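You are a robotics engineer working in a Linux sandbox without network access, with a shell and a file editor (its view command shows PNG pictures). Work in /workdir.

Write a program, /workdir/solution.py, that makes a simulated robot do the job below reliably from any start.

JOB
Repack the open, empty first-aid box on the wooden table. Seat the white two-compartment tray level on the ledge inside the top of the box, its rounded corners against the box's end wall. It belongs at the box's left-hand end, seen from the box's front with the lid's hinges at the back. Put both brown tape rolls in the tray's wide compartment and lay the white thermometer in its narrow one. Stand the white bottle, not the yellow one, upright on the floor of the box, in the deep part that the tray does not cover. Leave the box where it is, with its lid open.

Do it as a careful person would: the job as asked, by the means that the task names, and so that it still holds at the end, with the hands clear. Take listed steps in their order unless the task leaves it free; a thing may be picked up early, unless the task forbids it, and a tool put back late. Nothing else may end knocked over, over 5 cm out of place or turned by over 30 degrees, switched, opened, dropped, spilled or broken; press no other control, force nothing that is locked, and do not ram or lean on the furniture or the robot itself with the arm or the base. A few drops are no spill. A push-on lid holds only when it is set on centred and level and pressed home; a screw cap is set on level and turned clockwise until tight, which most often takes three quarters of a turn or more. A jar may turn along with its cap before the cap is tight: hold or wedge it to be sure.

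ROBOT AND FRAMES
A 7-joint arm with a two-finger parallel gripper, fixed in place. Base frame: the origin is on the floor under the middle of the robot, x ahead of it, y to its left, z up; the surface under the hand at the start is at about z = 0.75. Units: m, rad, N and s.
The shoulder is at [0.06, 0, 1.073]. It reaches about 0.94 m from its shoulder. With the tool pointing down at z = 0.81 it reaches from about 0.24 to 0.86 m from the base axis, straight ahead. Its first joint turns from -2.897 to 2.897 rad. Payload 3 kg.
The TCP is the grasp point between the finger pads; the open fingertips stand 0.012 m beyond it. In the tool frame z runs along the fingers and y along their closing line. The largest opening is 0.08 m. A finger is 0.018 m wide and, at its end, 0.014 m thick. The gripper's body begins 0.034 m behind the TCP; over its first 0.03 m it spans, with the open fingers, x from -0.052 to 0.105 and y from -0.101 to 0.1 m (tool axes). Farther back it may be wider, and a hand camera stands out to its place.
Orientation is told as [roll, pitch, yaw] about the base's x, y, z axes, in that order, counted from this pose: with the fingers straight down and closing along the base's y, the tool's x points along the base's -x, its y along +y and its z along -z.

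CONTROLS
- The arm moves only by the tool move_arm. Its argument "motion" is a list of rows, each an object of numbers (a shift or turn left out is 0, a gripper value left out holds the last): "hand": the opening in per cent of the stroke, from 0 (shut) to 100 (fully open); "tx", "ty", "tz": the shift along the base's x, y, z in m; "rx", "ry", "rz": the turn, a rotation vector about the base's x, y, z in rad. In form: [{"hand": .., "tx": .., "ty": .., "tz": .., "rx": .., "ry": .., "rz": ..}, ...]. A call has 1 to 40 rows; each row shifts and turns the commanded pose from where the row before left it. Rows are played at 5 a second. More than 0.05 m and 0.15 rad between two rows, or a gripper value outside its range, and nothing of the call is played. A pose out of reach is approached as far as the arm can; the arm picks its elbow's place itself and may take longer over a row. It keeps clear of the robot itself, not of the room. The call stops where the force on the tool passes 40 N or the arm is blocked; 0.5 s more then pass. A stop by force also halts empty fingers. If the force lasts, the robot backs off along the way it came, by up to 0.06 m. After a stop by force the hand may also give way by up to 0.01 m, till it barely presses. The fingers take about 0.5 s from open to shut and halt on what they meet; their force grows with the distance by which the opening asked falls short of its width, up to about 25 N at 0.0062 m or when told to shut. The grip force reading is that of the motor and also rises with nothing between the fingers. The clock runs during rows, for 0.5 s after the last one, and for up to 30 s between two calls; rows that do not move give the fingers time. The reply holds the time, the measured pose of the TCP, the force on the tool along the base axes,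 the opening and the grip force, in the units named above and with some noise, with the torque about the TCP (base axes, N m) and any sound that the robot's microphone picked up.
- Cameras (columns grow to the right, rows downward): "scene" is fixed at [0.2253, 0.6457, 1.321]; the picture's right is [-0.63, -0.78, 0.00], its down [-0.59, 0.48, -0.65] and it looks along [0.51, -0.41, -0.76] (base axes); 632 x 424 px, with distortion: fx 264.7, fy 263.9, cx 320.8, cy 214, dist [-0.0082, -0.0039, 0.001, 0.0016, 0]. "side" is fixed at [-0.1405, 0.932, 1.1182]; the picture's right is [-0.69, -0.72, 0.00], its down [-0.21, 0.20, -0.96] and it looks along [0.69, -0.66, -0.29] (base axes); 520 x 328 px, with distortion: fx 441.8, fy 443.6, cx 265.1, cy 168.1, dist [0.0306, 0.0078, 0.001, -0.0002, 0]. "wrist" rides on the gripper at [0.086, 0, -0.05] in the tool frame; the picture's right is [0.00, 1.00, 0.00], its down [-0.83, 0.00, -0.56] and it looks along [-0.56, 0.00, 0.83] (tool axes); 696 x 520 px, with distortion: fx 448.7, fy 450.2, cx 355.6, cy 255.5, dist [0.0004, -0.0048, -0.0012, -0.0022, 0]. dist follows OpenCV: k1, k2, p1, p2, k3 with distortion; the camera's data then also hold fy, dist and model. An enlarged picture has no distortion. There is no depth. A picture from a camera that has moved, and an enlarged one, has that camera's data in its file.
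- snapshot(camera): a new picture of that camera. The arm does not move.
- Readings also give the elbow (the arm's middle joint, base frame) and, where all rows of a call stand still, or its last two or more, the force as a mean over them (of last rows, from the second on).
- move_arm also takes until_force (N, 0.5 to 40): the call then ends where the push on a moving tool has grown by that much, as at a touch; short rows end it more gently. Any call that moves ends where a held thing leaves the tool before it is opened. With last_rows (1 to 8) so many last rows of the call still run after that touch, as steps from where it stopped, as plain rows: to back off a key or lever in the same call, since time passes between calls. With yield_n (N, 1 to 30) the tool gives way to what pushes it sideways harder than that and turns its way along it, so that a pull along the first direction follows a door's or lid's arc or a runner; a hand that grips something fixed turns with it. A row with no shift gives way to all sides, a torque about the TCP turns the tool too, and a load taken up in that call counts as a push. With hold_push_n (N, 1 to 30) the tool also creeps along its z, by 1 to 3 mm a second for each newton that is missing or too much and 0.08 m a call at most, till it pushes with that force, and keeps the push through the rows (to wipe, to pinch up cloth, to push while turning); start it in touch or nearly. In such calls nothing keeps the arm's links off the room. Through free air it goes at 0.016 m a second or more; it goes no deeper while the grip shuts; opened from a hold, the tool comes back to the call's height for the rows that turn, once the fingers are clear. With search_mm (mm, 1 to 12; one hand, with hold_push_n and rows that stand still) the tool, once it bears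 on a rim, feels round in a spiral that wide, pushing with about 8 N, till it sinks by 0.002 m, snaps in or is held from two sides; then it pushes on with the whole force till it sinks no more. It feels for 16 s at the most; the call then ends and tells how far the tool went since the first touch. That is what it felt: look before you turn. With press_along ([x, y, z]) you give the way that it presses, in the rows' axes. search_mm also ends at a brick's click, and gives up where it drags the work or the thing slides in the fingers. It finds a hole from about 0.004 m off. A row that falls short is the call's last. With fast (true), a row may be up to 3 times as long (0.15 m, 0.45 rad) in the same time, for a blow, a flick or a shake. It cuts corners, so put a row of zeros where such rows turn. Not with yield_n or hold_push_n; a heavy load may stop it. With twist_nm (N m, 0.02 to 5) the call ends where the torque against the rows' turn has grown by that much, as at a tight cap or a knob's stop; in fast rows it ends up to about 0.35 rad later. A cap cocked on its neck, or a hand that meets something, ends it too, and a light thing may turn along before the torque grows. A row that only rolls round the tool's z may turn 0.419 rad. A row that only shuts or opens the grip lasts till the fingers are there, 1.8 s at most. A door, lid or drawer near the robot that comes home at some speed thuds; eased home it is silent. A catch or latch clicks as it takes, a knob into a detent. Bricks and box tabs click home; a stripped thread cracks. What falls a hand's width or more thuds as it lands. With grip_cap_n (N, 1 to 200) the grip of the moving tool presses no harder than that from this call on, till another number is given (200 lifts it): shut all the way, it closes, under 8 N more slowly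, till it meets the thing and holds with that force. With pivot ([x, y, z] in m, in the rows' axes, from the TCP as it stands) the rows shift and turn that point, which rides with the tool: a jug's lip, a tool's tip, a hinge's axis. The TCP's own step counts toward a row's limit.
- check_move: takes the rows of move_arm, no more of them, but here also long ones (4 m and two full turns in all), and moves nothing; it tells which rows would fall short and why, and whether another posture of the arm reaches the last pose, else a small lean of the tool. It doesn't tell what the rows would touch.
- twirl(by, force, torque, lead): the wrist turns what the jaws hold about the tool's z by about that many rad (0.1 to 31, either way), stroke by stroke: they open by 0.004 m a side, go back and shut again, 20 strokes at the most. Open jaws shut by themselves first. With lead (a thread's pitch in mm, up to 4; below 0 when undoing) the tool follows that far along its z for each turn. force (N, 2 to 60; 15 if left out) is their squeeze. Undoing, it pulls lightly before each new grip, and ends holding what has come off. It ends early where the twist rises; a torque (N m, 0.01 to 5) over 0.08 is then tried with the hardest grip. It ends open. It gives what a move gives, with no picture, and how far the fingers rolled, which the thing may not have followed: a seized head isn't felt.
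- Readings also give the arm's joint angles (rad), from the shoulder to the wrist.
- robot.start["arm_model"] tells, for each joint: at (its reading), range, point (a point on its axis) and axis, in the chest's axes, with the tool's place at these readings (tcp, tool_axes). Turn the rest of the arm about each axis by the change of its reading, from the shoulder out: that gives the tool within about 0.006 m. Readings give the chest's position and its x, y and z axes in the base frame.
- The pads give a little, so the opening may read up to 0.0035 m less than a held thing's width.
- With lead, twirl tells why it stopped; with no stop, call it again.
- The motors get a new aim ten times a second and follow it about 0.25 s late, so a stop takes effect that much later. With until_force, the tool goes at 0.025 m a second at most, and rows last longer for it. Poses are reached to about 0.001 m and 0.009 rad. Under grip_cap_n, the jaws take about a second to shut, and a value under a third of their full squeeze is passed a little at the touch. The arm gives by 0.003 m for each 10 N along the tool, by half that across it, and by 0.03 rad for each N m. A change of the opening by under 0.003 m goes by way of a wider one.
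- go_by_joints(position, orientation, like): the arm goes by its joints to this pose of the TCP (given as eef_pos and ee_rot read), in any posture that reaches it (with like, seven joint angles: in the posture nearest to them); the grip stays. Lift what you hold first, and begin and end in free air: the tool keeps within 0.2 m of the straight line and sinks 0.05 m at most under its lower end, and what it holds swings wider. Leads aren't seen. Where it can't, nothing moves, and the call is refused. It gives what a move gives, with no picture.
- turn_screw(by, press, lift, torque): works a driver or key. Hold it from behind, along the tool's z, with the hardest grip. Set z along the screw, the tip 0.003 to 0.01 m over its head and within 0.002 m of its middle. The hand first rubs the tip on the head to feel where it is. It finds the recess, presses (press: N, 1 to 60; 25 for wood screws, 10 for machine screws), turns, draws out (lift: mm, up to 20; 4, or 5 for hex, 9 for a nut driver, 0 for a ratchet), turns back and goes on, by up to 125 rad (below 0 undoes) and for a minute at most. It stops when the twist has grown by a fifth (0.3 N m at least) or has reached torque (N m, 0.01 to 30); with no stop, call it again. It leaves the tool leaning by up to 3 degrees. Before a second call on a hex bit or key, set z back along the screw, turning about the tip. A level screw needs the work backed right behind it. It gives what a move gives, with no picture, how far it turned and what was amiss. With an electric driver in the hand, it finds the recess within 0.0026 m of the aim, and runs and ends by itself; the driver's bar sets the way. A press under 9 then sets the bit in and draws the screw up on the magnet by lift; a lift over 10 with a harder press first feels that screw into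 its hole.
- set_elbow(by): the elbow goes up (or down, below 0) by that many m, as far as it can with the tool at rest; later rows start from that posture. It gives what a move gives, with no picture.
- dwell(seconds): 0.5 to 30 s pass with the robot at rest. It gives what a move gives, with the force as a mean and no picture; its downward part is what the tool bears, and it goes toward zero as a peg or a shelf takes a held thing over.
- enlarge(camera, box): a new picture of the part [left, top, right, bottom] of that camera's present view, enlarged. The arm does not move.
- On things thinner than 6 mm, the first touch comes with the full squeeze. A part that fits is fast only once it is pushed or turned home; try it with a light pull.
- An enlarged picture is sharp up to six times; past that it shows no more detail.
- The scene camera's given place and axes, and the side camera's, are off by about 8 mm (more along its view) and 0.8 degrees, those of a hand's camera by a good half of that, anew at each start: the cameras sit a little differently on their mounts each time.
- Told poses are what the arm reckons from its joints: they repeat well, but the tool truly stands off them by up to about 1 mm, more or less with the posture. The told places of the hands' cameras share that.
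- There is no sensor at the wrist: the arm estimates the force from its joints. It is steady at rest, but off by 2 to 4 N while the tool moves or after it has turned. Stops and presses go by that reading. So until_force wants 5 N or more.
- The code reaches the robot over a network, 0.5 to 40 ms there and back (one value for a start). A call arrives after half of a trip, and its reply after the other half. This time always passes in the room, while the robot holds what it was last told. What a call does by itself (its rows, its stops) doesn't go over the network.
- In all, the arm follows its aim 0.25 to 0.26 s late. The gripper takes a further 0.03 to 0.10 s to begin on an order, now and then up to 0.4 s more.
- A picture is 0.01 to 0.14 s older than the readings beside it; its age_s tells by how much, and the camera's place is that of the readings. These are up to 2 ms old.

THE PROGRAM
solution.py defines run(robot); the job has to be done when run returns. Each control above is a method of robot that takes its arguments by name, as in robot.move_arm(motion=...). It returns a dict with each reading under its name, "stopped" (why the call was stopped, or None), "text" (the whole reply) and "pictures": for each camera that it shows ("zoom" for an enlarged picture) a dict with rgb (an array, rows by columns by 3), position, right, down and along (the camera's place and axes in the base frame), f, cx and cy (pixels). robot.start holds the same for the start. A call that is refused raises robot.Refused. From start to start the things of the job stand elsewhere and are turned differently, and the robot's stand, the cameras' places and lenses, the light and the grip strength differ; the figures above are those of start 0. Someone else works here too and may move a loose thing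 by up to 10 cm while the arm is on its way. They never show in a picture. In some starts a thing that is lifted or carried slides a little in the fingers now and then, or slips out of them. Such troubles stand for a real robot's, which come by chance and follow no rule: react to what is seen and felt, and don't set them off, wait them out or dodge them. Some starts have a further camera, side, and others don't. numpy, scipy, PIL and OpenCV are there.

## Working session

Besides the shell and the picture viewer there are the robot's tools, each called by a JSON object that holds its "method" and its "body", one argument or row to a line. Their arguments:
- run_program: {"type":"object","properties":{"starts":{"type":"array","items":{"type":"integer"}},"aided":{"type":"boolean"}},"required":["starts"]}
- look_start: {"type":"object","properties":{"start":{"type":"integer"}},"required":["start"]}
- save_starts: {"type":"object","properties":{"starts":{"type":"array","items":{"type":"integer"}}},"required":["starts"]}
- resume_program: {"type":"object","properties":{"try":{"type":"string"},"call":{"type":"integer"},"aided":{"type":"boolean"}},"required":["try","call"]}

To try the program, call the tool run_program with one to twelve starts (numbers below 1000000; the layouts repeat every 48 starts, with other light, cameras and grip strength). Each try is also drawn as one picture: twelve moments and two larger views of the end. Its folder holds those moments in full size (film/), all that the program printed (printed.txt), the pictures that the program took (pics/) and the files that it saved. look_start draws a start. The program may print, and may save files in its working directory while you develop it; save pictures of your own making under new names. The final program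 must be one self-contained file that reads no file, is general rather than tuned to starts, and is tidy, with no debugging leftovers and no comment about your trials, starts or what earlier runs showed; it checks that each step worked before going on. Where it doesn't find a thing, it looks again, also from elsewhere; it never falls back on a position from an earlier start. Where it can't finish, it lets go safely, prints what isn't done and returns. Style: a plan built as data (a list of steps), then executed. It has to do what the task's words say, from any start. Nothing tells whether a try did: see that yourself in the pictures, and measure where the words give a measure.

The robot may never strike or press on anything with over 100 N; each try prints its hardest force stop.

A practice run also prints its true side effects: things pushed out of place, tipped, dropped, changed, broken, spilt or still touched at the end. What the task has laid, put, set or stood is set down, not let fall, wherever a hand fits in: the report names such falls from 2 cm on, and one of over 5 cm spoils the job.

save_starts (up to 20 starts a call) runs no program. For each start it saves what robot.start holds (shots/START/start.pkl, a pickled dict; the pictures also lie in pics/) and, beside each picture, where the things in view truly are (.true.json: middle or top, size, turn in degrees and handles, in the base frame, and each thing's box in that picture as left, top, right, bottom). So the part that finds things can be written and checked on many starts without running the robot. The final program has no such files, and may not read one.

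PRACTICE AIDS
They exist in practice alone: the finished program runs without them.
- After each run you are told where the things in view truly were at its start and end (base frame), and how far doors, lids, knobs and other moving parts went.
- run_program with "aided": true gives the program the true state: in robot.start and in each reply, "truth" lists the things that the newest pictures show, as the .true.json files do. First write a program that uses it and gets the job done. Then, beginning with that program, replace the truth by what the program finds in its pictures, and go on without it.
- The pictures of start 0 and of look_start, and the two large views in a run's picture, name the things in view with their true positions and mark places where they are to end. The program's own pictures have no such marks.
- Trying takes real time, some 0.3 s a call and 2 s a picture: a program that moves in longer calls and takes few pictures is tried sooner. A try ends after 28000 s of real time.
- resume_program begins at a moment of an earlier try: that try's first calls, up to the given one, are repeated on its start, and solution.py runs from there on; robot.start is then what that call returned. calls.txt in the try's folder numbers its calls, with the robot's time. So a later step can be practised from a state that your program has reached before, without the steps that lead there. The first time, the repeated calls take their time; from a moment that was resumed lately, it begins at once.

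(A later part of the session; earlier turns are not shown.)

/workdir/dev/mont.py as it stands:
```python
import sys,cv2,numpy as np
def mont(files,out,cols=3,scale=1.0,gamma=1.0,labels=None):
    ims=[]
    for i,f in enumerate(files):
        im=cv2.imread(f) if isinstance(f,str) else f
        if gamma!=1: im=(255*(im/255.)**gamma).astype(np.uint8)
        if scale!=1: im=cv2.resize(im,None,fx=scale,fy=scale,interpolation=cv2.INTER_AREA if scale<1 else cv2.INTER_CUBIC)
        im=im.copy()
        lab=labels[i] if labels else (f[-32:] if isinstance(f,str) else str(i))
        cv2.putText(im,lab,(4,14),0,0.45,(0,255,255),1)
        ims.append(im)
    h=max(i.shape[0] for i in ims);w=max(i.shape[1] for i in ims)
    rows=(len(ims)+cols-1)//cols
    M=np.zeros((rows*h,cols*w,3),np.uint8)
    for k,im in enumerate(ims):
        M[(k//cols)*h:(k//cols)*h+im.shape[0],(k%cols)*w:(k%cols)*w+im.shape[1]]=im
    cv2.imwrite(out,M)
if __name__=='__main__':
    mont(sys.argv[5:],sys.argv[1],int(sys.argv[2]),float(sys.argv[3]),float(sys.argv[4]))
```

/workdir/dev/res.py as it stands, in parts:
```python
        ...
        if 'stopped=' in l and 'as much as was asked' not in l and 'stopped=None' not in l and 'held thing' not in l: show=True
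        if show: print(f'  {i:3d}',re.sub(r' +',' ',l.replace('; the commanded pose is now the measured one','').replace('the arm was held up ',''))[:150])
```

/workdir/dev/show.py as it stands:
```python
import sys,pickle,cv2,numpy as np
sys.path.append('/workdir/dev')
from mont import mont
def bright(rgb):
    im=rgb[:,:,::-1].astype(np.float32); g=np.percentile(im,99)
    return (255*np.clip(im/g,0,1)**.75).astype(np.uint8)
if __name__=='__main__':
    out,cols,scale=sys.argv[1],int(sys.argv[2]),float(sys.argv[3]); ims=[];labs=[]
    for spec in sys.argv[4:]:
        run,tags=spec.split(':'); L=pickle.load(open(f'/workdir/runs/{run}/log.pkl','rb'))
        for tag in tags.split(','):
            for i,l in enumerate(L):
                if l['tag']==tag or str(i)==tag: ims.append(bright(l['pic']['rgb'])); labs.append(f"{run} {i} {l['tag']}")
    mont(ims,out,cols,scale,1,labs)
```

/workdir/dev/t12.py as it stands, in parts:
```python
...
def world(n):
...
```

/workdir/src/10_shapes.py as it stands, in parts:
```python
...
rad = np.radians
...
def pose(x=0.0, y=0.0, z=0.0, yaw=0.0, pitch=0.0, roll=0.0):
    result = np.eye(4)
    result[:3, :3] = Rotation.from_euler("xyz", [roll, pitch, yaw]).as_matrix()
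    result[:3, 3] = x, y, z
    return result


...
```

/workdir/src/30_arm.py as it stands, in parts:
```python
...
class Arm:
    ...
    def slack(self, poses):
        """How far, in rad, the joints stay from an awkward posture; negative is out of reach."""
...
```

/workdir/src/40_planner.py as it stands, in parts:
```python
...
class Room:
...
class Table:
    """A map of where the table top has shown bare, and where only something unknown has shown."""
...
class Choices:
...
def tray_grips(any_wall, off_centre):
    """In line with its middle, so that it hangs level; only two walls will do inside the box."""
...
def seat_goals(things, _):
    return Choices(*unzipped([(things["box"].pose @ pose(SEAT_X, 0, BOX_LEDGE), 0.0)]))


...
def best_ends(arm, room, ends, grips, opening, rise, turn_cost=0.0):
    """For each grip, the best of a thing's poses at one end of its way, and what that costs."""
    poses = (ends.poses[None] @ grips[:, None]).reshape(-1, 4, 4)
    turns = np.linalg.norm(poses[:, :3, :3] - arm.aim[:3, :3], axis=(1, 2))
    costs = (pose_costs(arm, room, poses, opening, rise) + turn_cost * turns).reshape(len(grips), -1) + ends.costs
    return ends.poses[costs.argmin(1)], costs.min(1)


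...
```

{"method": "run_program", "body": {
  "starts": [26,27,28,29,31,32,34,35,13,2],
  "aided": true
}}

```text
start 26: the program ran to its end; ended at 120 s after 56 calls; force stops 0; side effects: none; picture: runs/022_start26/film.png
truly, at the start (base frame, m): lift-out tray middle [0.437, 0.601, 0.766], turned -36.0 degrees; first-aid box ledge top [0.233, 0.765, 0.814], turned 46.0 degrees; plaster tape roll middle [0.234, 0.326, 0.762], turned -69.0 degrees; wide tray well top [0.421, 0.613, 0.753], turned -36.0 degrees; plaster tape roll middle [0.556, 0.448, 0.762], turned -15.0 degrees; digital thermometer middle [0.415, 0.28, 0.755], turned 134.0 degrees; narrow tray well top [0.469, 0.578, 0.753], turned -36.0 degrees; alcohol bottle middle [0.528, 0.332, 0.806], turned 113.0 degrees; first-aid box well top [0.31, 0.845, 0.753], turned 46.0 degrees; long gauze roll middle [0.206, 0.586, 0.763]; short gauze roll middle [0.216, 0.643, 0.764]
truly, at the end (base frame, m): lift-out tray middle [0.239, 0.774, 0.831], turned 46.0 degrees; first-aid box ledge top [0.233, 0.765, 0.814], turned 46.0 degrees; plaster tape roll middle [0.234, 0.326, 0.762], turned -69.0 degrees; wide tray well top [0.225, 0.76, 0.817], turned 46.0 degrees; plaster tape roll middle [0.556, 0.448, 0.762], turned -15.0 degrees; digital thermometer middle [0.415, 0.28, 0.755], turned 134.0 degrees; narrow tray well top [0.267, 0.803, 0.817], turned 46.0 degrees; alcohol bottle middle [0.528, 0.332, 0.806], turned 113.0 degrees; first-aid box well top [0.31, 0.845, 0.753], turned 46.0 degrees; long gauze roll middle [0.206, 0.586, 0.763]; short gauze roll middle [0.216, 0.643, 0.764]; bottle cap middle [0.528, 0.332, 0.857], turned 113.0 degrees
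truly, parts that move: thermometer button slides from 0 (shut) to 1 (open) mm: -0 at the start, -0 to -0 on the way, -0 at the end; red latch turns from 0 (shut) to 70 (open) degrees: 70.7 at the start, 70.7 to 70.7 on the way, 70.7 at the end; first-aid box lid turns from 0 (shut) to 90 (open) degrees: 107.7 at the start, 107.7 to 107.7 on the way, 107.7 at the end; red carry handle turns from 0 (shut) to 90 (open) degrees: 0.3 at the start, 0.3 to 0.3 on the way, 0.3 at the end
Not done: seat the tray at the box's left end; put the first roll in the wide compartment; lay the thermometer in the narrow compartment.

start 27: the program ran to its end; ended at 138 s after 69 calls; force stops 0; side effects: none; picture: runs/022_start27/film.png
truly, at the start (base frame, m): lift-out tray middle [0.246, -0.515, 0.766], turned 59.0 degrees; first-aid box ledge top [0.294, -0.777, 0.814], turned -179.0 degrees; plaster tape roll middle [0.382, -0.526, 0.762], turned -116.0 degrees; wide tray well top [0.235, -0.532, 0.753], turned 59.0 degrees; plaster tape roll middle [0.418, -0.272, 0.762], turned 174.0 degrees; digital thermometer middle [0.637, -0.408, 0.755], turned 68.0 degrees; narrow tray well top [0.267, -0.481, 0.753], turned 59.0 degrees; alcohol bottle middle [0.257, -0.259, 0.806], turned -84.0 degrees; first-aid box well top [0.183, -0.779, 0.753], turned -179.0 degrees; long wrapped bandage middle [0.084, -0.517, 0.762]; torn foil wrapper middle [0.031, -0.612, 0.753], its own corners [[0.101, -0.592, 0.75], [0.041, -0.531, 0.762], [-0.049, -0.636, 0.77], [0.022, -0.684, 0.759]], 100% lying open; torn paper sleeve middle [0.064, -0.641, 0.754], its own corners [[0.088, -0.612, 0.754], [0.032, -0.63, 0.759], [0.042, -0.674, 0.765], [0.097, -0.654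, 0.76]], 100% lying open; paper scrap middle [-0.033, -0.578, 0.754], its own corners [[-0.039, -0.557, 0.75], [-0.052, -0.589, 0.75], [-0.03, -0.593, 0.755], [-0.014, -0.568, 0.75]], 100% lying open; bottle cap middle [-0.043, -0.76, 0.839], turned -148.0 degrees; short wrapped bandage middle [-0.055, -0.671, 0.763]; bottle cap middle [0.257, -0.259, 0.857], turned -84.0 degrees
truly, at the end (base frame, m): lift-out tray middle [0.282, -0.771, 0.807], turned -179.0 degrees; first-aid box ledge top [0.295, -0.776, 0.814], turned -179.0 degrees; plaster tape roll middle [0.382, -0.526, 0.762], turned -116.0 degrees; wide tray well top [0.302, -0.764, 0.796], turned -179.0 degrees; plaster tape roll middle [0.418, -0.272, 0.762], turned 174.0 degrees; digital thermometer middle [0.637, -0.408, 0.755], turned 68.0 degrees; narrow tray well top [0.242, -0.764, 0.796], turned -179.0 degrees; alcohol bottle middle [0.257, -0.259, 0.806], turned -84.0 degrees; first-aid box well top [0.183, -0.777, 0.753], turned -179.0 degrees; bottle cap middle [0.257, -0.259, 0.857], turned -84.0 degrees; long wrapped bandage middle [0.084, -0.517, 0.762]; torn foil wrapper middle [0.031, -0.612, 0.753], its own corners [[0.101, -0.592, 0.75], [0.041, -0.531, 0.762], [-0.049, -0.636, 0.77], [0.022, -0.684, 0.759]], 100% lying open; paper scrap middle [-0.033, -0.578, 0.754], its own corners [[-0.039, -0.557, 0.75], [-0.052, -0.589, 0.75], [-0.03, -0.593, 0.755], [-0.014, -0.568, 0.75]], 100% lying open; torn paper sleeve middle [0.064, -0.641, 0.754], its own corners [[0.088, -0.612, 0.754], [0.032, -0.63, 0.759], [0.042, -0.674, 0.765], [0.097, -0.654, 0.76]], 100% lying open
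truly, parts that move: red latch turns from 0 (shut) to 70 (open) degrees: 70.7 at the start, 70.7 to 70.7 on the way, 70.7 at the end; first-aid box lid turns from 0 (shut) to 90 (open) degrees: 107.7 at the start, 107.7 to 108.3 on the way, 108.3 at the end; red carry handle turns from 0 (shut) to 90 (open) degrees: 0.3 at the start, 0.3 to 0.3 on the way, 0.3 at the end; thermometer button slides from 0 (shut) to 1 (open) mm: -0 at the start, -0 to -0 on the way, -0 at the end
Not done: seat the tray at the box's left end; put the first roll in the wide compartment; lay the thermometer in the narrow compartment.

start 28: the program ran to its end; ended at 505 s after 388 calls; force stops 0; side effects: tape was dropped, not set down; plaster tape roll was let fall 7 cm into its place; picture: runs/022_start28/film.png
truly, at the start (base frame, m): lift-out tray middle [0.45, 0.195, 0.766], turned 122.0 degrees; first-aid box ledge top [0.777, 0.244, 0.814], turned -89.0 degrees; plaster tape roll middle [0.586, 0.488, 0.762], turned 38.0 degrees; wide tray well top [0.461, 0.178, 0.753], turned 122.0 degrees; plaster tape roll middle [0.271, 0.455, 0.762], turned -155.0 degrees; digital thermometer middle [0.359, 0.575, 0.755], turned -109.0 degrees; narrow tray well top [0.429, 0.229, 0.753], turned 122.0 degrees; alcohol bottle middle [0.384, 0.051, 0.806], turned 62.0 degrees; first-aid box well top [0.779, 0.133, 0.753], turned -89.0 degrees; bottle cap middle [0.384, 0.051, 0.857], turned 62.0 degrees; clear case lid middle [0.559, -0.198, 0.778], turned to -0.0 degrees (shut 0.0, open 95.0); long wrapped bandage middle [0.517, 0.034, 0.762]; paper scrap middle [0.578, -0.083, 0.754], its own corners [[0.557, -0.089, 0.75], [0.589, -0.102, 0.75],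 [0.593, -0.08, 0.755], [0.568, -0.064, 0.75]], 100% lying open; iodine swab sachet middle [0.57, -0.181, 0.758]; clear plastic case middle [0.559, -0.198, 0.761], turned -118.0 degrees; alcohol swab sachet middle [0.546, -0.223, 0.756]
truly, at the end (base frame, m): lift-out tray middle [0.778, 0.243, 0.831], turned -89.0 degrees; first-aid box ledge top [0.777, 0.245, 0.814], turned -90.0 degrees; plaster tape roll middle [0.799, 0.268, 0.83], turned 14.0 degrees; wide tray well top [0.778, 0.263, 0.817], turned -89.0 degrees; plaster tape roll middle [0.271, 0.455, 0.762], turned -155.0 degrees; digital thermometer middle [0.574, 0.141, 0.76], turned 180.0 degrees; narrow tray well top [0.779, 0.203, 0.817], turned -89.0 degrees; alcohol bottle middle [0.384, 0.051, 0.806], turned 62.0 degrees; bottle cap middle [0.384, 0.051, 0.857], turned 62.0 degrees; long wrapped bandage middle [0.517, 0.034, 0.762]; thermometer button middle [0.628, 0.135, 0.76], slid to -0.0 (shut 0.0, open 0.001); torn foil wrapper middle [0.612, -0.019, 0.753], its own corners [[0.592, 0.051, 0.75], [0.531, -0.009, 0.762], [0.636, -0.099, 0.77], [0.684, -0.028, 0.759]], 100% lying open; torn paper sleeve middle [0.641, 0.014, 0.754], its own corners [[0.612, 0.038, 0.754], [0.63, -0.018, 0.759], [0.674, -0.008, 0.765], [0.654, 0.048, 0.76]], 100% lying open; paper scrap middle [0.578, -0.083, 0.754], its own corners [[0.557, -0.089, 0.75], [0.589, -0.102, 0.75], [0.593, -0.08, 0.755], [0.568, -0.064, 0.75]], 100% lying open; bottle cap middle [0.76, -0.093, 0.839], turned -58.0 degrees; paper scrap middle [0.737, 0.054, 0.753], its own corners [[0.738, 0.077, 0.751], [0.717, 0.049, 0.751], [0.735, 0.032, 0.753], [0.754, 0.059, 0.75]], 100% lying open
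truly, parts that move: clear case lid turns from 0 (shut) to 95 (open) degrees: -0 at the start, -0 to -0 on the way, -0 at the end; red latch turns from 0 (shut) to 70 (open) degrees: 70.7 at the start, 70.7 to 70.7 on the way, 70.7 at the end; first-aid box lid turns from 0 (shut) to 90 (open) degrees: 107.7 at the start, 107.7 to 109.8 on the way, 108.3 at the end; red carry handle turns from 0 (shut) to 90 (open) degrees: 0.3 at the start, 0.3 to 0.3 on the way, 0.3 at the end; thermometer button slides from 0 (shut) to 1 (open) mm: -0 at the start, -0 to 1.3 on the way, -0 at the end
Not done: lay the thermometer in the narrow compartment.

start 29: the program ran to its end; ended at 125 s after 67 calls; force stops 0; side effects: none; picture: runs/022_start29/film.png
truly, at the start (base frame, m): lift-out tray middle [0.513, 0.203, 0.766], turned 4.0 degrees; first-aid box ledge top [0.777, 0.244, 0.814], turned -89.0 degrees; plaster tape roll middle [0.55, 0.384, 0.762], turned 165.0 degrees; wide tray well top [0.493, 0.202, 0.753], turned 4.0 degrees; plaster tape roll middle [0.264, 0.353, 0.762], turned -16.0 degrees; digital thermometer middle [0.462, 0.612, 0.755], turned -21.0 degrees; narrow tray well top [0.553, 0.206, 0.753], turned 4.0 degrees; alcohol bottle middle [0.38, 0.314, 0.806], turned -99.0 degrees; bottle cap middle [0.38, 0.314, 0.857], turned -99.0 degrees; thermometer button middle [0.412, 0.631, 0.762], slid to -0.0 (shut 0.0, open 0.001)
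truly, at the end (base frame, m): lift-out tray middle [0.772, 0.228, 0.807], turned -89.0 degrees; first-aid box ledge top [0.777, 0.244, 0.814], turned -89.0 degrees; plaster tape roll middle [0.55, 0.384, 0.762], turned 165.0 degrees; wide tray well top [0.764, 0.248, 0.796], turned -89.0 degrees; plaster tape roll middle [0.264, 0.353, 0.762], turned -16.0 degrees; digital thermometer middle [0.462, 0.612, 0.755], turned -21.0 degrees; narrow tray well top [0.765, 0.188, 0.796], turned -89.0 degrees; alcohol bottle middle [0.38, 0.314, 0.806], turned -99.0 degrees; bottle cap middle [0.38, 0.314, 0.857], turned -99.0 degrees; long wrapped bandage middle [0.516, 0.034, 0.762]; torn foil wrapper middle [0.612, -0.019, 0.753], its own corners [[0.592, 0.052, 0.75], [0.531, -0.009, 0.762], [0.636, -0.099, 0.77], [0.684, -0.028, 0.759]], 100% lying open; torn paper sleeve middle [0.641, 0.014, 0.754], its own corners [[0.612, 0.038, 0.754], [0.63, -0.018, 0.759], [0.674, -0.008, 0.765], [0.654, 0.048, 0.76]], 100% lying open; paper scrap middle [0.578, -0.083, 0.754], its own corners [[0.557, -0.089, 0.75], [0.589, -0.102, 0.75], [0.593, -0.08, 0.755], [0.568, -0.064, 0.75]], 100% lying open; first-aid box middle [0.78, 0.189, 0.802], turned -89.0 degrees; paper scrap middle [0.737, 0.054, 0.753], its own corners [[0.738, 0.077, 0.751], [0.717, 0.049, 0.751], [0.735, 0.032, 0.753], [0.754, 0.059, 0.75]], 100% lying open; bottle cap middle [0.76, -0.093, 0.839], turned -58.0 degrees
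truly, parts that move: thermometer button slides from 0 (shut) to 1 (open) mm: -0 at the start, -0 to -0 on the way, -0 at the end; clear case lid turns from 0 (shut) to 95 (open) degrees: -0 at the start, -0 to -0 on the way, -0 at the end; red latch turns from 0 (shut) to 70 (open) degrees: 70.7 at the start, 70.7 to 70.7 on the way, 70.7 at the end; first-aid box lid turns from 0 (shut) to 90 (open) degrees: 107.7 at the start, 107.7 to 107.8 on the way, 107.8 at the end; red carry handle turns from 0 (shut) to 90 (open) degrees: 0.3 at the start, 0.3 to 0.3 on the way, 0.3 at the end
Not done: seat the tray at the box's left end; put the first roll in the wide compartment; lay the thermometer in the narrow compartment.

start 31: the program ran to its end; ended at 291 s after 189 calls; force stops 0; side effects: tape was dropped, not set down; plaster tape roll was let fall 14 cm into its place; picture: runs/022_start31/film.png
truly, at the start (base frame, m): lift-out tray middle [0.56, 0.228, 0.766], turned -80.0 degrees; first-aid box ledge top [0.777, 0.244, 0.814], turned -89.0 degrees; plaster tape roll middle [0.556, 0.61, 0.762], turned -152.0 degrees; wide tray well top [0.557, 0.248, 0.753], turned -80.0 degrees; plaster tape roll middle [0.234, 0.293, 0.762], turned 90.0 degrees; digital thermometer middle [0.417, 0.594, 0.755], turned -11.0 degrees; narrow tray well top [0.567, 0.188, 0.753], turned -80.0 degrees; alcohol bottle middle [0.421, 0.296, 0.806], turned 178.0 degrees; bottle cap middle [0.421, 0.296, 0.857], turned 178.0 degrees; thermometer button middle [0.364, 0.604, 0.762], slid to -0.0 (shut 0.0, open 0.001); long gauze roll middle [0.669, 0.39, 0.763]
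truly, at the end (base frame, m): lift-out tray middle [0.777, 0.244, 0.831], turned -89.0 degrees; first-aid box ledge top [0.777, 0.245, 0.814], turned -90.0 degrees; plaster tape roll middle [0.654, 0.21, 0.762], turned 104.0 degrees; wide tray well top [0.777, 0.264, 0.817], turned -89.0 degrees; plaster tape roll middle [0.234, 0.293, 0.762], turned 90.0 degrees; digital thermometer middle [0.781, 0.207, 0.823], turned 0.0 degrees; narrow tray well top [0.778, 0.204, 0.817], turned -89.0 degrees; alcohol bottle middle [0.421, 0.296, 0.806], turned 178.0 degrees; bottle cap middle [0.421, 0.296, 0.857], turned 178.0 degrees; long wrapped bandage middle [0.517, 0.034, 0.762]; thermometer button middle [0.728, 0.207, 0.829], slid to -0.0 (shut 0.0, open 0.001); torn foil wrapper middle [0.612, -0.019, 0.753], its own corners [[0.592, 0.051, 0.75], [0.531, -0.009, 0.762], [0.636, -0.099, 0.77], [0.684, -0.028, 0.759]], 100% lying open; torn paper sleeve middle [0.641, 0.014, 0.754], its own corners [[0.612, 0.038, 0.754], [0.63, -0.018, 0.759], [0.674, -0.008, 0.765], [0.654, 0.048, 0.76]], 100% lying open; paper scrap middle [0.578, -0.083, 0.754], its own corners [[0.557, -0.089, 0.75], [0.589, -0.102, 0.75], [0.593, -0.08, 0.755], [0.568, -0.064, 0.75]], 100% lying open; bottle cap middle [0.76, -0.093, 0.839], turned -58.0 degrees; paper scrap middle [0.737, 0.054, 0.753], its own corners [[0.738, 0.077, 0.751], [0.717, 0.049, 0.751], [0.735, 0.032, 0.753], [0.754, 0.059, 0.75]], 100% lying open
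truly, parts that move: thermometer button slides from 0 (shut) to 1 (open) mm: -0 at the start, -0 to -0 on the way, -0 at the end; clear case lid turns from 0 (shut) to 95 (open) degrees: -0 at the start, -0 to -0 on the way, -0 at the end; red latch turns from 0 (shut) to 70 (open) degrees: 70.7 at the start, 70.7 to 70.7 on the way, 70.7 at the end; first-aid box lid turns from 0 (shut) to 90 (open) degrees: 107.7 at the start, 107.7 to 108.3 on the way, 108.3 at the end; red carry handle turns from 0 (shut) to 90 (open) degrees: 0.3 at the start, 0.3 to 0.3 on the way, 0.3 at the end; carton flap turns from 0 (shut) to 88 (open) degrees: -0 at the start, -0 to -0 on the way, -0 at the end
Not done: put the first roll in the wide compartment.

start 32: the program ran to its end; ended at 266 s after 160 calls; force stops 0; side effects: tape was dropped, not set down; plaster tape roll was let fall 6 cm into its place; picture: runs/022_start32/film.png
truly, at the start (base frame, m): lift-out tray middle [0.584, 0.296, 0.766], turned 13.0 degrees; first-aid box ledge top [0.827, 0.344, 0.814], turned -89.0 degrees; plaster tape roll middle [0.618, 0.649, 0.762], turned -104.0 degrees; wide tray well top [0.565, 0.291, 0.753], turned 13.0 degrees; plaster tape roll middle [0.466, 0.367, 0.762], turned -3.0 degrees; digital thermometer middle [0.425, 0.66, 0.755], turned -94.0 degrees; narrow tray well top [0.623, 0.305, 0.753], turned 13.0 degrees; alcohol bottle middle [0.363, 0.372, 0.806], turned -116.0 degrees; bottle cap middle [0.363, 0.372, 0.857], turned -116.0 degrees; long wrapped bandage middle [0.566, 0.134, 0.762]; paper scrap middle [0.628, 0.017, 0.754], its own corners [[0.607, 0.011, 0.75], [0.639, -0.002, 0.75], [0.643, 0.02, 0.755], [0.618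, 0.036, 0.75]], 100% lying open
truly, at the end (base frame, m): lift-out tray middle [0.828, 0.344, 0.831], turned -89.0 degrees; first-aid box ledge top [0.828, 0.345, 0.814], turned -90.0 degrees; plaster tape roll middle [0.809, 0.385, 0.83], turned 4.0 degrees; wide tray well top [0.827, 0.364, 0.817], turned -89.0 degrees; plaster tape roll middle [0.466, 0.367, 0.762], turned -3.0 degrees; digital thermometer middle [0.827, 0.303, 0.823], turned -179.0 degrees; narrow tray well top [0.828, 0.304, 0.817], turned -89.0 degrees; alcohol bottle middle [0.363, 0.372, 0.806], turned -116.0 degrees; bottle cap middle [0.363, 0.372, 0.857], turned -116.0 degrees; long wrapped bandage middle [0.566, 0.134, 0.762]; paper scrap middle [0.628, 0.017, 0.754], its own corners [[0.607, 0.011, 0.75], [0.639, -0.002, 0.75], [0.643, 0.02, 0.755], [0.618, 0.036, 0.75]], 100% lying open; torn foil wrapper middle [0.662, 0.081, 0.753], its own corners [[0.642, 0.152, 0.75], [0.581, 0.091, 0.762], [0.686, 0.001, 0.77], [0.734, 0.072, 0.759]], 100% lying open; torn paper sleeve middle [0.691, 0.114, 0.754], its own corners [[0.662, 0.138, 0.754], [0.68, 0.082, 0.759], [0.724, 0.092, 0.765], [0.704, 0.148, 0.76]], 100% lying open; clear case lid middle [0.61, -0.098, 0.778], turned to -0.0 degrees (shut 0.0, open 95.0); iodine swab sachet middle [0.62, -0.081, 0.758]; alcohol swab sachet middle [0.625, -0.075, 0.756]
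truly, parts that move: clear case lid turns from 0 (shut) to 95 (open) degrees: -0 at the start, -0 to -0 on the way, -0 at the end; red latch turns from 0 (shut) to 70 (open) degrees: 70.7 at the start, 70.7 to 70.7 on the way, 70.7 at the end; first-aid box lid turns from 0 (shut) to 90 (open) degrees: 107.7 at the start, 107.7 to 108.1 on the way, 108.1 at the end; red carry handle turns from 0 (shut) to 90 (open) degrees: 0.3 at the start, 0.3 to 0.3 on the way, 0.3 at the end; thermometer button slides from 0 (shut) to 1 (open) mm: -0 at the start, -0 to -0 on the way, -0 at the end
The box is packed.

start 34: the program ran to its end; ended at 135 s after 72 calls; force stops 0; side effects: none; picture: runs/022_start34/film.png
truly, at the start (base frame, m): lift-out tray middle [0.54, 0.287, 0.766], turned -39.0 degrees; first-aid box ledge top [0.777, 0.294, 0.814], turned -89.0 degrees; plaster tape roll middle [0.673, 0.524, 0.762], turned 167.0 degrees; wide tray well top [0.524, 0.3, 0.753], turned -39.0 degrees; plaster tape roll middle [0.277, 0.183, 0.762], turned -54.0 degrees; digital thermometer middle [0.354, 0.517, 0.755], turned -69.0 degrees; narrow tray well top [0.571, 0.262, 0.753], turned -39.0 degrees; alcohol bottle middle [0.269, 0.357, 0.806], turned -55.0 degrees; first-aid box well top [0.779, 0.183, 0.753], turned -89.0 degrees; long wrapped bandage middle [0.516, 0.084, 0.762]; paper scrap middle [0.578, -0.033, 0.754], its own corners [[0.557, -0.039, 0.75], [0.589, -0.052, 0.75], [0.593, -0.03, 0.755], [0.568, -0.014, 0.75]], 100% lying open; clear case lid middle [0.56, -0.148, 0.778], turned to -0.0 degrees (shut 0.0, open 95.0); torn foil wrapper middle [0.612, 0.031, 0.753], its own corners [[0.592, 0.102, 0.75], [0.531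, 0.041, 0.762], [0.636, -0.049, 0.77], [0.684, 0.022, 0.759]], 100% lying open; iodine swab sachet middle [0.57, -0.131, 0.758]; alcohol swab sachet middle [0.575, -0.125, 0.756]; clear plastic case middle [0.559, -0.148, 0.761], turned -118.0 degrees
truly, at the end (base frame, m): lift-out tray middle [0.772, 0.276, 0.807], turned -89.0 degrees; first-aid box ledge top [0.777, 0.294, 0.814], turned -89.0 degrees; plaster tape roll middle [0.673, 0.524, 0.762], turned 167.0 degrees; plaster tape roll middle [0.277, 0.183, 0.762], turned -54.0 degrees; digital thermometer middle [0.354, 0.517, 0.755], turned -69.0 degrees; alcohol bottle middle [0.269, 0.357, 0.806], turned -55.0 degrees; long wrapped bandage middle [0.516, 0.084, 0.762]; bottle cap middle [0.269, 0.357, 0.857], turned -55.0 degrees; torn foil wrapper middle [0.612, 0.031, 0.753], its own corners [[0.592, 0.102, 0.75], [0.531, 0.041, 0.762], [0.636, -0.049, 0.77], [0.684, 0.022, 0.759]], 100% lying open; torn paper sleeve middle [0.641, 0.064, 0.754], its own corners [[0.612, 0.088, 0.754], [0.63, 0.032, 0.759], [0.674, 0.042, 0.765], [0.654, 0.098, 0.76]], 100% lying open; paper scrap middle [0.578, -0.033, 0.754], its own corners [[0.557, -0.039, 0.75], [0.589, -0.052, 0.75], [0.593, -0.03, 0.755], [0.568, -0.014, 0.75]], 100% lying open; bottle cap middle [0.76, -0.043, 0.839], turned -58.0 degrees; clear case lid middle [0.56, -0.148, 0.778], turned to -0.0 degrees (shut 0.0, open 95.0); short wrapped bandage middle [0.671, -0.055, 0.763]; paper scrap middle [0.737, 0.104, 0.753], its own corners [[0.738, 0.127, 0.751], [0.717, 0.099, 0.751], [0.735, 0.082, 0.753], [0.754, 0.109, 0.75]], 100% lying open; alcohol swab sachet middle [0.575, -0.125, 0.756]
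truly, parts that move: clear case lid turns from 0 (shut) to 95 (open) degrees: -0 at the start, -0 to -0 on the way, -0 at the end; red latch turns from 0 (shut) to 70 (open) degrees: 70.7 at the start, 70.7 to 70.7 on the way, 70.7 at the end; first-aid box lid turns from 0 (shut) to 90 (open) degrees: 107.7 at the start, 107.7 to 107.7 on the way, 107.7 at the end; red carry handle turns from 0 (shut) to 90 (open) degrees: 0.3 at the start, 0.3 to 0.3 on the way, 0.3 at the end
Not done: seat the tray at the box's left end; put the first roll in the wide compartment; lay the thermometer in the narrow compartment.

start 35: the program ran to its end; ended at 525 s after 319 calls; force stops 0; side effects: none; picture: runs/022_start35/film.png
truly, at the start (base frame, m): lift-out tray middle [0.616, 0.337, 0.766], turned 8.0 degrees; first-aid box ledge top [0.827, 0.344, 0.814], turned -89.0 degrees; plaster tape roll middle [0.593, 0.648, 0.762], turned 125.0 degrees; wide tray well top [0.596, 0.334, 0.753], turned 8.0 degrees; plaster tape roll middle [0.349, 0.314, 0.762], turned -85.0 degrees; digital thermometer middle [0.479, 0.531, 0.755], turned -173.0 degrees; narrow tray well top [0.656, 0.343, 0.753], turned 8.0 degrees; alcohol bottle middle [0.308, 0.247, 0.806], turned -24.0 degrees; bottle cap middle [0.308, 0.247, 0.857], turned -24.0 degrees; thermometer button middle [0.532, 0.537, 0.762], slid to -0.0 (shut 0.0, open 0.001)
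truly, at the end (base frame, m): lift-out tray middle [0.436, 0.028, 0.766], turned -90.0 degrees; first-aid box ledge top [0.827, 0.344, 0.814], turned -89.0 degrees; plaster tape roll middle [0.593, 0.648, 0.762], turned 125.0 degrees; wide tray well top [0.436, 0.048, 0.753], turned -90.0 degrees; plaster tape roll middle [0.349, 0.314, 0.762], turned -85.0 degrees; digital thermometer middle [0.479, 0.531, 0.755], turned -173.0 degrees; narrow tray well top [0.436, -0.012, 0.753], turned -90.0 degrees; alcohol bottle middle [0.308, 0.247, 0.806], turned -24.0 degrees; clear case lid middle [0.609, -0.098, 0.778], turned to -0.0 degrees (shut 0.0, open 95.0); long wrapped bandage middle [0.567, 0.134, 0.762]; paper scrap middle [0.628, 0.017, 0.754], its own corners [[0.607, 0.011, 0.75], [0.639, -0.002, 0.75], [0.643, 0.02, 0.755], [0.618, 0.036, 0.75]], 100% lying open; bottle cap middle [0.308, 0.247, 0.857], turned -24.0 degrees; iodine swab sachet middle [0.62, -0.081, 0.758]; clear plastic case middle [0.609, -0.098, 0.761], turned -118.0 degrees; alcohol swab sachet middle [0.625, -0.075, 0.756]; alcohol swab sachet middle [0.596, -0.123, 0.756]
truly, parts that move: thermometer button slides from 0 (shut) to 1 (open) mm: -0 at the start, -0 to -0 on the way, -0 at the end; clear case lid turns from 0 (shut) to 95 (open) degrees: -0 at the start, -0 to -0 on the way, -0 at the end; red latch turns from 0 (shut) to 70 (open) degrees: 70.7 at the start, 70.7 to 70.7 on the way, 70.7 at the end; first-aid box lid turns from 0 (shut) to 90 (open) degrees: 107.7 at the start, 107.7 to 107.7 on the way, 107.7 at the end; red carry handle turns from 0 (shut) to 90 (open) degrees: 0.3 at the start, 0.3 to 0.3 on the way, 0.3 at the end
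Not done: seat the tray at the box's left end; put the first roll in the wide compartment; lay the thermometer in the narrow compartment.

start 13: the program ran to its end; ended at 133 s after 65 calls; force stops 0; side effects: none; picture: runs/022_start13/film.png
truly, at the start (base frame, m): lift-out tray middle [0.57, 0.359, 0.766], turned -160.0 degrees; first-aid box ledge top [0.695, 0.545, 0.814], turned -44.0 degrees; plaster tape roll middle [0.185, 0.584, 0.762], turned -74.0 degrees; wide tray well top [0.589, 0.366, 0.753], turned -160.0 degrees; plaster tape roll middle [0.385, 0.354, 0.762], turned -1.0 degrees; digital thermometer middle [0.161, 0.475, 0.755], turned 102.0 degrees; narrow tray well top [0.532, 0.346, 0.753], turned -160.0 degrees; alcohol bottle middle [0.434, 0.048, 0.806], turned -107.0 degrees; long gauze roll middle [0.515, 0.572, 0.763]; short gauze roll middle [0.572, 0.562, 0.764]; bottle cap middle [0.434, 0.048, 0.857], turned -107.0 degrees
truly, at the end (base frame, m): lift-out tray middle [0.646, 0.498, 0.866], turned -44.0 degrees; first-aid box ledge top [0.695, 0.545, 0.814], turned -44.0 degrees; plaster tape roll middle [0.185, 0.584, 0.762], turned -74.0 degrees; wide tray well top [0.632, 0.512, 0.853], turned -44.0 degrees; plaster tape roll middle [0.385, 0.354, 0.762], turned -1.0 degrees; digital thermometer middle [0.161, 0.475, 0.755], turned 102.0 degrees; narrow tray well top [0.675, 0.47, 0.853], turned -44.0 degrees; alcohol bottle middle [0.434, 0.048, 0.806], turned -107.0 degrees; bottle cap middle [0.434, 0.048, 0.857], turned -107.0 degrees; long wrapped bandage middle [0.659, 0.213, 0.762]
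truly, parts that move: thermometer button slides from 0 (shut) to 1 (open) mm: -0 at the start, -0 to -0 on the way, -0 at the end; red latch turns from 0 (shut) to 70 (open) degrees: 70.7 at the start, 70.7 to 70.7 on the way, 70.7 at the end; first-aid box lid turns from 0 (shut) to 90 (open) degrees: 107.7 at the start, 107.7 to 107.7 on the way, 107.7 at the end; red carry handle turns from 0 (shut) to 90 (open) degrees: 0.3 at the start, 0.3 to 0.3 on the way, 0.3 at the end
Not done: seat the tray at the box's left end; put the first roll in the wide compartment; lay the thermometer in the narrow compartment.

start 2: the program ran to its end; ended at 130 s after 64 calls; force stops 0; side effects: none; picture: runs/022_start2/film.png
truly, at the start (base frame, m): lift-out tray middle [0.574, 0.249, 0.766], turned 58.0 degrees; first-aid box ledge top [0.777, 0.294, 0.814], turned -89.0 degrees; plaster tape roll middle [0.531, 0.438, 0.762], turned -147.0 degrees; wide tray well top [0.563, 0.232, 0.753], turned 58.0 degrees; plaster tape roll middle [0.301, 0.602, 0.762], turned -2.0 degrees; digital thermometer middle [0.385, 0.531, 0.755], turned 99.0 degrees; narrow tray well top [0.595, 0.283, 0.753], turned 58.0 degrees; alcohol bottle middle [0.307, 0.484, 0.806], turned 114.0 degrees; first-aid box well top [0.779, 0.183, 0.753], turned -89.0 degrees; bottle cap middle [0.76, -0.043, 0.839], turned -58.0 degrees; clear case lid middle [0.56, -0.148, 0.778], turned to -0.0 degrees (shut 0.0, open 95.0); carton flap middle [0.649, -0.12, 0.771], turned to -0.0 degrees (shut 0.0, open 88.0); paper scrap middle [0.578, -0.033, 0.754], its own corners [[0.557, -0.039, 0.75], [0.589, -0.052, 0.75], [0.593, -0.03, 0.755], [0.568, -0.014, 0.75]],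 100% lying open; iodine swab sachet middle [0.57, -0.131, 0.758]; alcohol swab sachet middle [0.575, -0.125, 0.756]; clear plastic case middle [0.559, -0.148, 0.761], turned -118.0 degrees
truly, at the end (base frame, m): lift-out tray middle [0.772, 0.275, 0.807], turned -89.0 degrees; first-aid box ledge top [0.777, 0.294, 0.814], turned -89.0 degrees; plaster tape roll middle [0.531, 0.438, 0.762], turned -147.0 degrees; wide tray well top [0.765, 0.295, 0.796], turned -89.0 degrees; plaster tape roll middle [0.301, 0.602, 0.762], turned -2.0 degrees; digital thermometer middle [0.385, 0.531, 0.755], turned 99.0 degrees; narrow tray well top [0.766, 0.235, 0.796], turned -89.0 degrees; alcohol bottle middle [0.307, 0.484, 0.806], turned 114.0 degrees; long wrapped bandage middle [0.516, 0.084, 0.762]; torn foil wrapper middle [0.612, 0.031, 0.753], its own corners [[0.592, 0.102, 0.75], [0.531, 0.041, 0.762], [0.636, -0.049, 0.77], [0.684, 0.022, 0.759]], 100% lying open; torn paper sleeve middle [0.641, 0.064, 0.754], its own corners [[0.612, 0.088, 0.754], [0.63, 0.032, 0.759], [0.674, 0.042, 0.765], [0.654, 0.098, 0.76]], 100% lying open; paper scrap middle [0.578, -0.033, 0.754], its own corners [[0.557, -0.039, 0.75], [0.589, -0.052, 0.75], [0.593, -0.03, 0.755], [0.568, -0.014, 0.75]], 100% lying open; bottle cap middle [0.76, -0.043, 0.839], turned -58.0 degrees; clear case lid middle [0.56, -0.148, 0.778], turned to -0.0 degrees (shut 0.0, open 95.0); short wrapped bandage middle [0.671, -0.055, 0.763]; paper scrap middle [0.737, 0.104, 0.753], its own corners [[0.738, 0.127, 0.751], [0.717, 0.099, 0.751], [0.735, 0.082, 0.753], [0.754, 0.109, 0.75]], 100% lying open
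truly, parts that move: clear case lid turns from 0 (shut) to 95 (open) degrees: -0 at the start, -0 to -0 on the way, -0 at the end; carton flap turns from 0 (shut) to 88 (open) degrees: -0 at the start, -0 to -0 on the way, -0 at the end; red latch turns from 0 (shut) to 70 (open) degrees: 70.7 at the start, 70.7 to 70.7 on the way, 70.7 at the end; first-aid box lid turns from 0 (shut) to 90 (open) degrees: 107.7 at the start, 107.7 to 107.8 on the way, 107.8 at the end; red carry handle turns from 0 (shut) to 90 (open) degrees: 0.3 at the start, 0.3 to 0.3 on the way, 0.3 at the end; thermometer button slides from 0 (shut) to 1 (open) mm: -0 at the start, -0 to -0 on the way, -0 at the end
Not done: seat the tray at the box's left end; put the first roll in the wide compartment; lay the thermometer in the narrow compartment.
```

```bash
cd /workdir && for n in 26 27 13 35; do echo "== $n"; awk '/CHAOS/{f=1} f' runs/022_start$n/notes.txt | grep -v "^ *[0-9]* *[0-9]*s p[0-9]* *\(survey\|candidates\)" | sed 's/  */ /g; s/; the commanded pose is now the measured one//' | cut -c1-140 | sed -n 5,13p; done; for n in 29 34 2; do grep -h "sight_askew\|Setback" runs/022_start$n/notes.txt | sed 's/  */ /g' | uniq -c | head -4; done; grep -h "seat off\|way_out" runs/022*/notes.txt | sed 's/.*p[0-9]* *//' | sort | uniq -c | sort -rn | head -20
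```

```text
== 26
 49 101s p13 search tray
 55 113s p15 sight_askew tray tray: True askew True match [0.7, 0.66] err [ 0.6 -1.8 -32. ] yaw 0.2 tilt 2/0
 55 113s p15 best_move tray: None
 55 113s p15 make_room tray
 55 113s p15 best_move tray: None
Setback: no grip on the tray.
 55 113s p15 best_move tray: None
 55 113s p15 make_room tray
 55 113s p15 best_move tray: None
== 27
 61 117s p16 search tray
 67 131s p18 sight_askew tray tray: True askew True match [0.79, 0.76] err [-0.9 0.2 0.1] yaw -0.2 tilt 31/31
 67 131s p18 best_move tray: None
 67 131s p18 make_room tray
 67 131s p18 best_move tray: None
Setback: no grip on the tray.
 67 131s p18 best_move tray: None
 67 131s p18 make_room tray
 67 131s p18 best_move tray: None
== 13
 58 111s p15 search tray
 64 128s p17 sight_askew tray tray: True askew True match [0.41, 0.56] err [ 38.3 177.1 -68.2] yaw 22.0 tilt 46/0
 64 128s p17 best_move tray: None
 64 128s p17 make_room tray
 64 128s p17 best_move tray: None
Setback: no grip on the tray.
 64 128s p17 best_move tray: None
 64 128s p17 make_room tray
 64 128s p17 best_move tray: None
== 35
 59 112s p15 search tray
 65 119s p17 sight_askew tray tray: True askew True match [0.76, 0.74] err [ 0.2 -0.1 -0.1] yaw -0.1 tilt 15/16
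 65 119s p17 best_move tray: None
 65 119s p17 make_room tray
 65 119s p17 best_move tray: grip [-62. 0. 24.] z [-0. -0.3 -1. ] goal [43.6 2.8 75. ]
 65 119s p17 approach tray
 65 119s p17 best_move tray: grip [-62. 0. 24.] z [-0. -0.3 -1. ] goal [43.6 2.8 75. ]
 68 126s p18 sight tray tray: True match 0.68 n 3 err [ 0.5 0.4 -1.3] yaw 0.0 tilt 15/16
 68 126s p18 best_move tray: grip [-62. 0. 24.] z [-0. -0.3 -1. ] goal [43.6 2.8 75. ]
      1 Setback: the arm was held up (the held thing left the tool).
      1  65 116s p17 sight_askew tray tray: True askew True match [0.83, 0.83] err [ 0.4 -0.3 0.5] yaw -0.2 tilt 31/31
     10 Setback: no grip on the tray.
      1 Setback: the arm was held up (the held thing left the tool).
      1  71 128s p19 sight_askew tray tray: True askew True match [0.78, 0.89] err [ 0.3 -0. 0.9] yaw 0.2 tilt 31/31
     10 Setback: no grip on the tray.
      1 Setback: the arm was held up (the held thing left the tool).
      1  62 122s p17 sight_askew tray tray: True askew True match [0.77, 0.83] err [0.1 0.3 0.1] yaw -0.0 tilt 31/31
     10 Setback: no grip on the tray.
     27 way_out : [0. 0. 0.]
      1 way_out : [-5.   8.7  0. ]
      1 way_out : [-2.5  4.3  0. ]
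      1 seat off [-0.7 -0.1  0. ] yaw 0.5
      1 seat off [-0.3  0.3 -0. ] yaw 1.0
      1 seat off [-0.2  0.1  0. ] yaw 1.0
      1 seat off [-0.1  0.5  0. ] yaw 0.9
      1 seat off [-0.  0.  0.] yaw 0.8
      1 seat off [ 22.  -14.1 -20.3] yaw 0.1
      1 seat off [ 22.  -13.8 -20.7] yaw 0.1
      1 seat off [ 21.9 -13.8 -20.9] yaw 0.0
```

```bash
cd /workdir && awk '/CHAOS/{f=1} f' runs/022_start35/notes.txt | grep "best_move\|Setback\|sight_askew" | sed 's/  */ /g' | cut -c1-110 | sed -n 6,22p; cd dev; cat > t21.py <<'PYEOF'
from t12 import *
arm,things=world(35); th=things['tray']; th.pose=pose(.436,.028,.75,rad(-90))
room=Room([t for t in things.values() if t is not th],Table())
G=tray_grips(False,False); goals=seat_goals(things,th)
_,c1=best_ends(arm,room,Choices(th.pose[None],np.zeros(1)),G.poses,G.opening,.13)
e,c2=best_ends(arm,room,goals,G.poses,G.release,.07)
print(np.isfinite(c1).astype(int).reshape(4,-1)); print(np.isfinite(c2).astype(int).reshape(4,-1))
print((arm.slack(th.pose@G.poses)).reshape(4,-1)*10)
PYEOF
python3 t21.py
```

```text
 68 126s p18 best_move tray: grip [-62. 0. 24.] z [-0. -0.3 -1. ] goal [43.6 2.8 75. ]
 93 157s p22 sight_askew tray tray: True askew False match [0.98, 0.98] err [0.4 0.1 0.5] yaw 0.4 tilt 0/0
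 93 157s p22 best_move tray: None
 93 157s p22 best_move tray: grip [19. 0. 24.] z [-0. -0.3 -0.9] goal [43.6 2.8 75. ]
 93 157s p22 best_move tray: grip [19. 0. 24.] z [-0. -0.3 -0.9] goal [43.6 2.8 75. ]
 96 166s p23 best_move tray: grip [19. 0. 24.] z [-0. -0.3 -0.9] goal [43.6 2.8 75. ]
 119 200s p27 sight_askew tray tray: True askew False match [0.97, 0.97] err [0.4 0.3 0.5] yaw 0.1 tilt 0/0
 119 200s p27 best_move tray: None
 119 200s p27 best_move tray: grip [19. 0. 24.] z [-0. -0.3 -0.9] goal [43.6 2.8 75. ]
 119 200s p27 best_move tray: grip [19. 0. 24.] z [-0. -0.3 -0.9] goal [43.6 2.8 75. ]
 122 209s p28 best_move tray: grip [19. 0. 24.] z [-0. -0.3 -0.9] goal [43.6 2.8 75. ]
 146 243s p32 sight_askew tray tray: True askew False match [0.98, 0.98] err [0.3 0.7 0.5] yaw 0.3 tilt 0/0
 146 243s p32 best_move tray: None
 146 243s p32 best_move tray: grip [19. 0. 24.] z [-0. -0.3 -0.9] goal [43.6 2.8 75. ]
 146 243s p32 best_move tray: grip [19. 0. 24.] z [-0. -0.3 -0.9] goal [43.6 2.8 75. ]
 149 252s p33 best_move tray: grip [19. 0. 24.] z [-0. -0.3 -0.9] goal [43.6 2.8 75. ]
 170 284s p37 sight_askew tray tray: True askew False match [0.98, 0.97] err [0.8 0.1 0.5] yaw 0.2 tilt 0/0
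[[1 1 1 1 1 0 0 0 0 0 0 0 0]
 [0 0 0 0 0 0 0 0 1 1 1 1 1]
 [1 1 1 1 1 0 0 0 0 0 0 0 0]
 [0 0 0 0 0 0 0 0 1 1 1 1 1]]
[[0 0 0 0 0 0 0 0 0 1 1 1 1]
 [1 1 1 1 0 0 0 0 0 0 0 0 0]
 [0 0 0 0 0 0 0 0 1 1 1 1 1]
 [1 1 1 1 1 0 0 0 0 0 0 0 0]]
[[  4.7   3.8   2.8   1.8   0.7  -0.3  -1.5 -11.7 -12.  -12.  -12.  -11.5 -12. ]
 [-12.  -11.5 -12.  -12.  -12.  -11.7  -1.5  -0.3   0.7   1.8   2.8   3.7   3.7]
 [  4.7   3.8   2.8   1.8   0.7  -0.3  -1.4  -3.3 -12.  -12.  -12.  -12.  -11.8]
 [-11.8 -12.  -12.  -12.  -12.   -3.3  -1.4  -0.3   0.7   1.8   2.8   3.2   3.2]]
```

```bash
cd /workdir && echo "== 31"; awk '/CHAOS/{n++} n==1' runs/022_start31/notes.txt | grep "sight\|Setback\|candid\|CHAOS\|None" | sed 's/  */ /g' | cut -c1-120 | head -12; echo "== 28"; awk '/CHAOS/{n++} n==3' runs/022_start28/notes.txt | grep "sight\|Setback\|candid\|CHAOS\|None" | sed 's/  */ /g' | cut -c1-120 | head -12; grep -c CHAOS runs/022_start{28,31,32}/notes.txt; grep -h CHAOS runs/022_start{28,31,32}/notes.txt
```

```text
== 31
 61 110s p17 CHAOS drop at [65.3 21.8 90.6]
Setback: the arm was held up (the held thing left the tool).
 71 124s p19 sight_askew tray tray: False 
 [call 76 t=136.7] stopped=None force=[-0.5, -0.9, -0.6] ['out of reach, approached as far as the arm can: row 1']
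 [call 80 t=140.9] stopped=None force=[0.5, -2.0, 0.0] ['out of reach, approached as far as the arm can: row 1']
 [call 84 t=147.7] stopped=None force=[0.3, -1.9, 0.4] ['out of reach, approached as far as the arm can: row 1']
 [call 88 t=151.6] stopped=None force=[-0.6, -2.0, 0.6] ['out of reach, approached as far as the arm can: row 1']
 90 153s p24 candidates tray: [(0.65, [60, 27]), (0.32, [60, -22]), (0.28, [96, -47])]
 96 167s p26 sight_askew tray tray: True askew False match [0.96, 0.96] err [ 0.4 -0.6 0.5] yaw 0.3 tilt 0/0
 99 176s p27 sight box box: True match 0.80 n 4 err [-0.1 -0.7 0. ] yaw -0.2 tilt 0/None
 102 179s p28 sight tray tray: True match 0.90 n 3 err [ 0.2 -0.6 0.5] yaw 0.4 tilt 0/0
 127 207s p31 sight box box: True match 0.81 n 1 err [ 0. -0.6 0. ] yaw 0.3 tilt 0/None
== 28
 173 272s p41 CHAOS drop at [69.6 17.1 93.6]
Setback: the arm was held up (the held thing left the tool).
 180 284s p42 sight thermometer thermometer: False 
 183 289s p43 sight thermometer thermometer: True match 0.59 n 1 err [ 4.3 1.2 -4.5] yaw -1.8 tilt 0/90
 186 296s p44 sight thermometer thermometer: True match 0.55 n 1 err [-5. 2.3 -4.5] yaw -1.7 tilt 0/90
Setback: the fingers missed the thermometer.
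 202 313s p47 sight thermometer thermometer: True match 0.70 n 1 err [-1.6 1.2 -4.5] yaw -1.0 tilt 0/90
 205 316s p48 sight thermometer thermometer: True match 0.54 n 1 err [-3.8 4.9 -4.5] yaw 0.7 tilt 0/90
Setback: the fingers missed the thermometer.
 221 332s p51 sight thermometer thermometer: True match 0.64 n 1 err [-3.1 -3. -4.5] yaw 2.0 tilt 0/90
 224 336s p52 sight thermometer thermometer: True match 0.50 n 2 err [-4.5 -2.7 -4.5] yaw 1.3 tilt 0/90
Setback: the fingers missed the thermometer.
runs/022_start28/notes.txt:3
runs/022_start31/notes.txt:2
runs/022_start32/notes.txt:3
  53    96s p15  CHAOS drop at [72.  20.1 90.8]
 154   242s p37  CHAOS drop at [79.5 26.4 91. ]
 173   272s p41  CHAOS drop at [69.6 17.1 93.6]
  61   110s p17  CHAOS drop at [65.3 21.8 90.6]
 142   226s p34  CHAOS drop at [65.2 21.5 91. ]
  51    97s p14  CHAOS drop at [82.7 31.9 91.8]
 106   189s p24  CHAOS drop at [75.5 33.4 91. ]
 128   224s p28  CHAOS drop at [63.9 29.5 92.7]
```

```bash
cd /workdir && awk '/CHAOS/{n++} n==2' runs/022_start31/notes.txt | grep "sight\|Setback\|candid\|CHAOS\|None" | sed 's/  */ /g' | cut -c1-120 | uniq | head -7; python3 dev/show.py view/a.png 4 0.52 022_start31:17,18,34,35 022_start26:13,14 022_start13:15,16
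```

```text
 142 226s p34 CHAOS drop at [65.2 21.5 91. ]
Setback: the arm was held up (the held thing left the tool).
 149 238s p35 sight first roll roll: True match 0.93 n 1 err [-0.3 0.6 0.5] tilt 0/0
 149 238s p35 best_move roll: None
Setback: no grip on the first roll.
 149 238s p35 best_move roll: None
Setback: no grip on the first roll.
```

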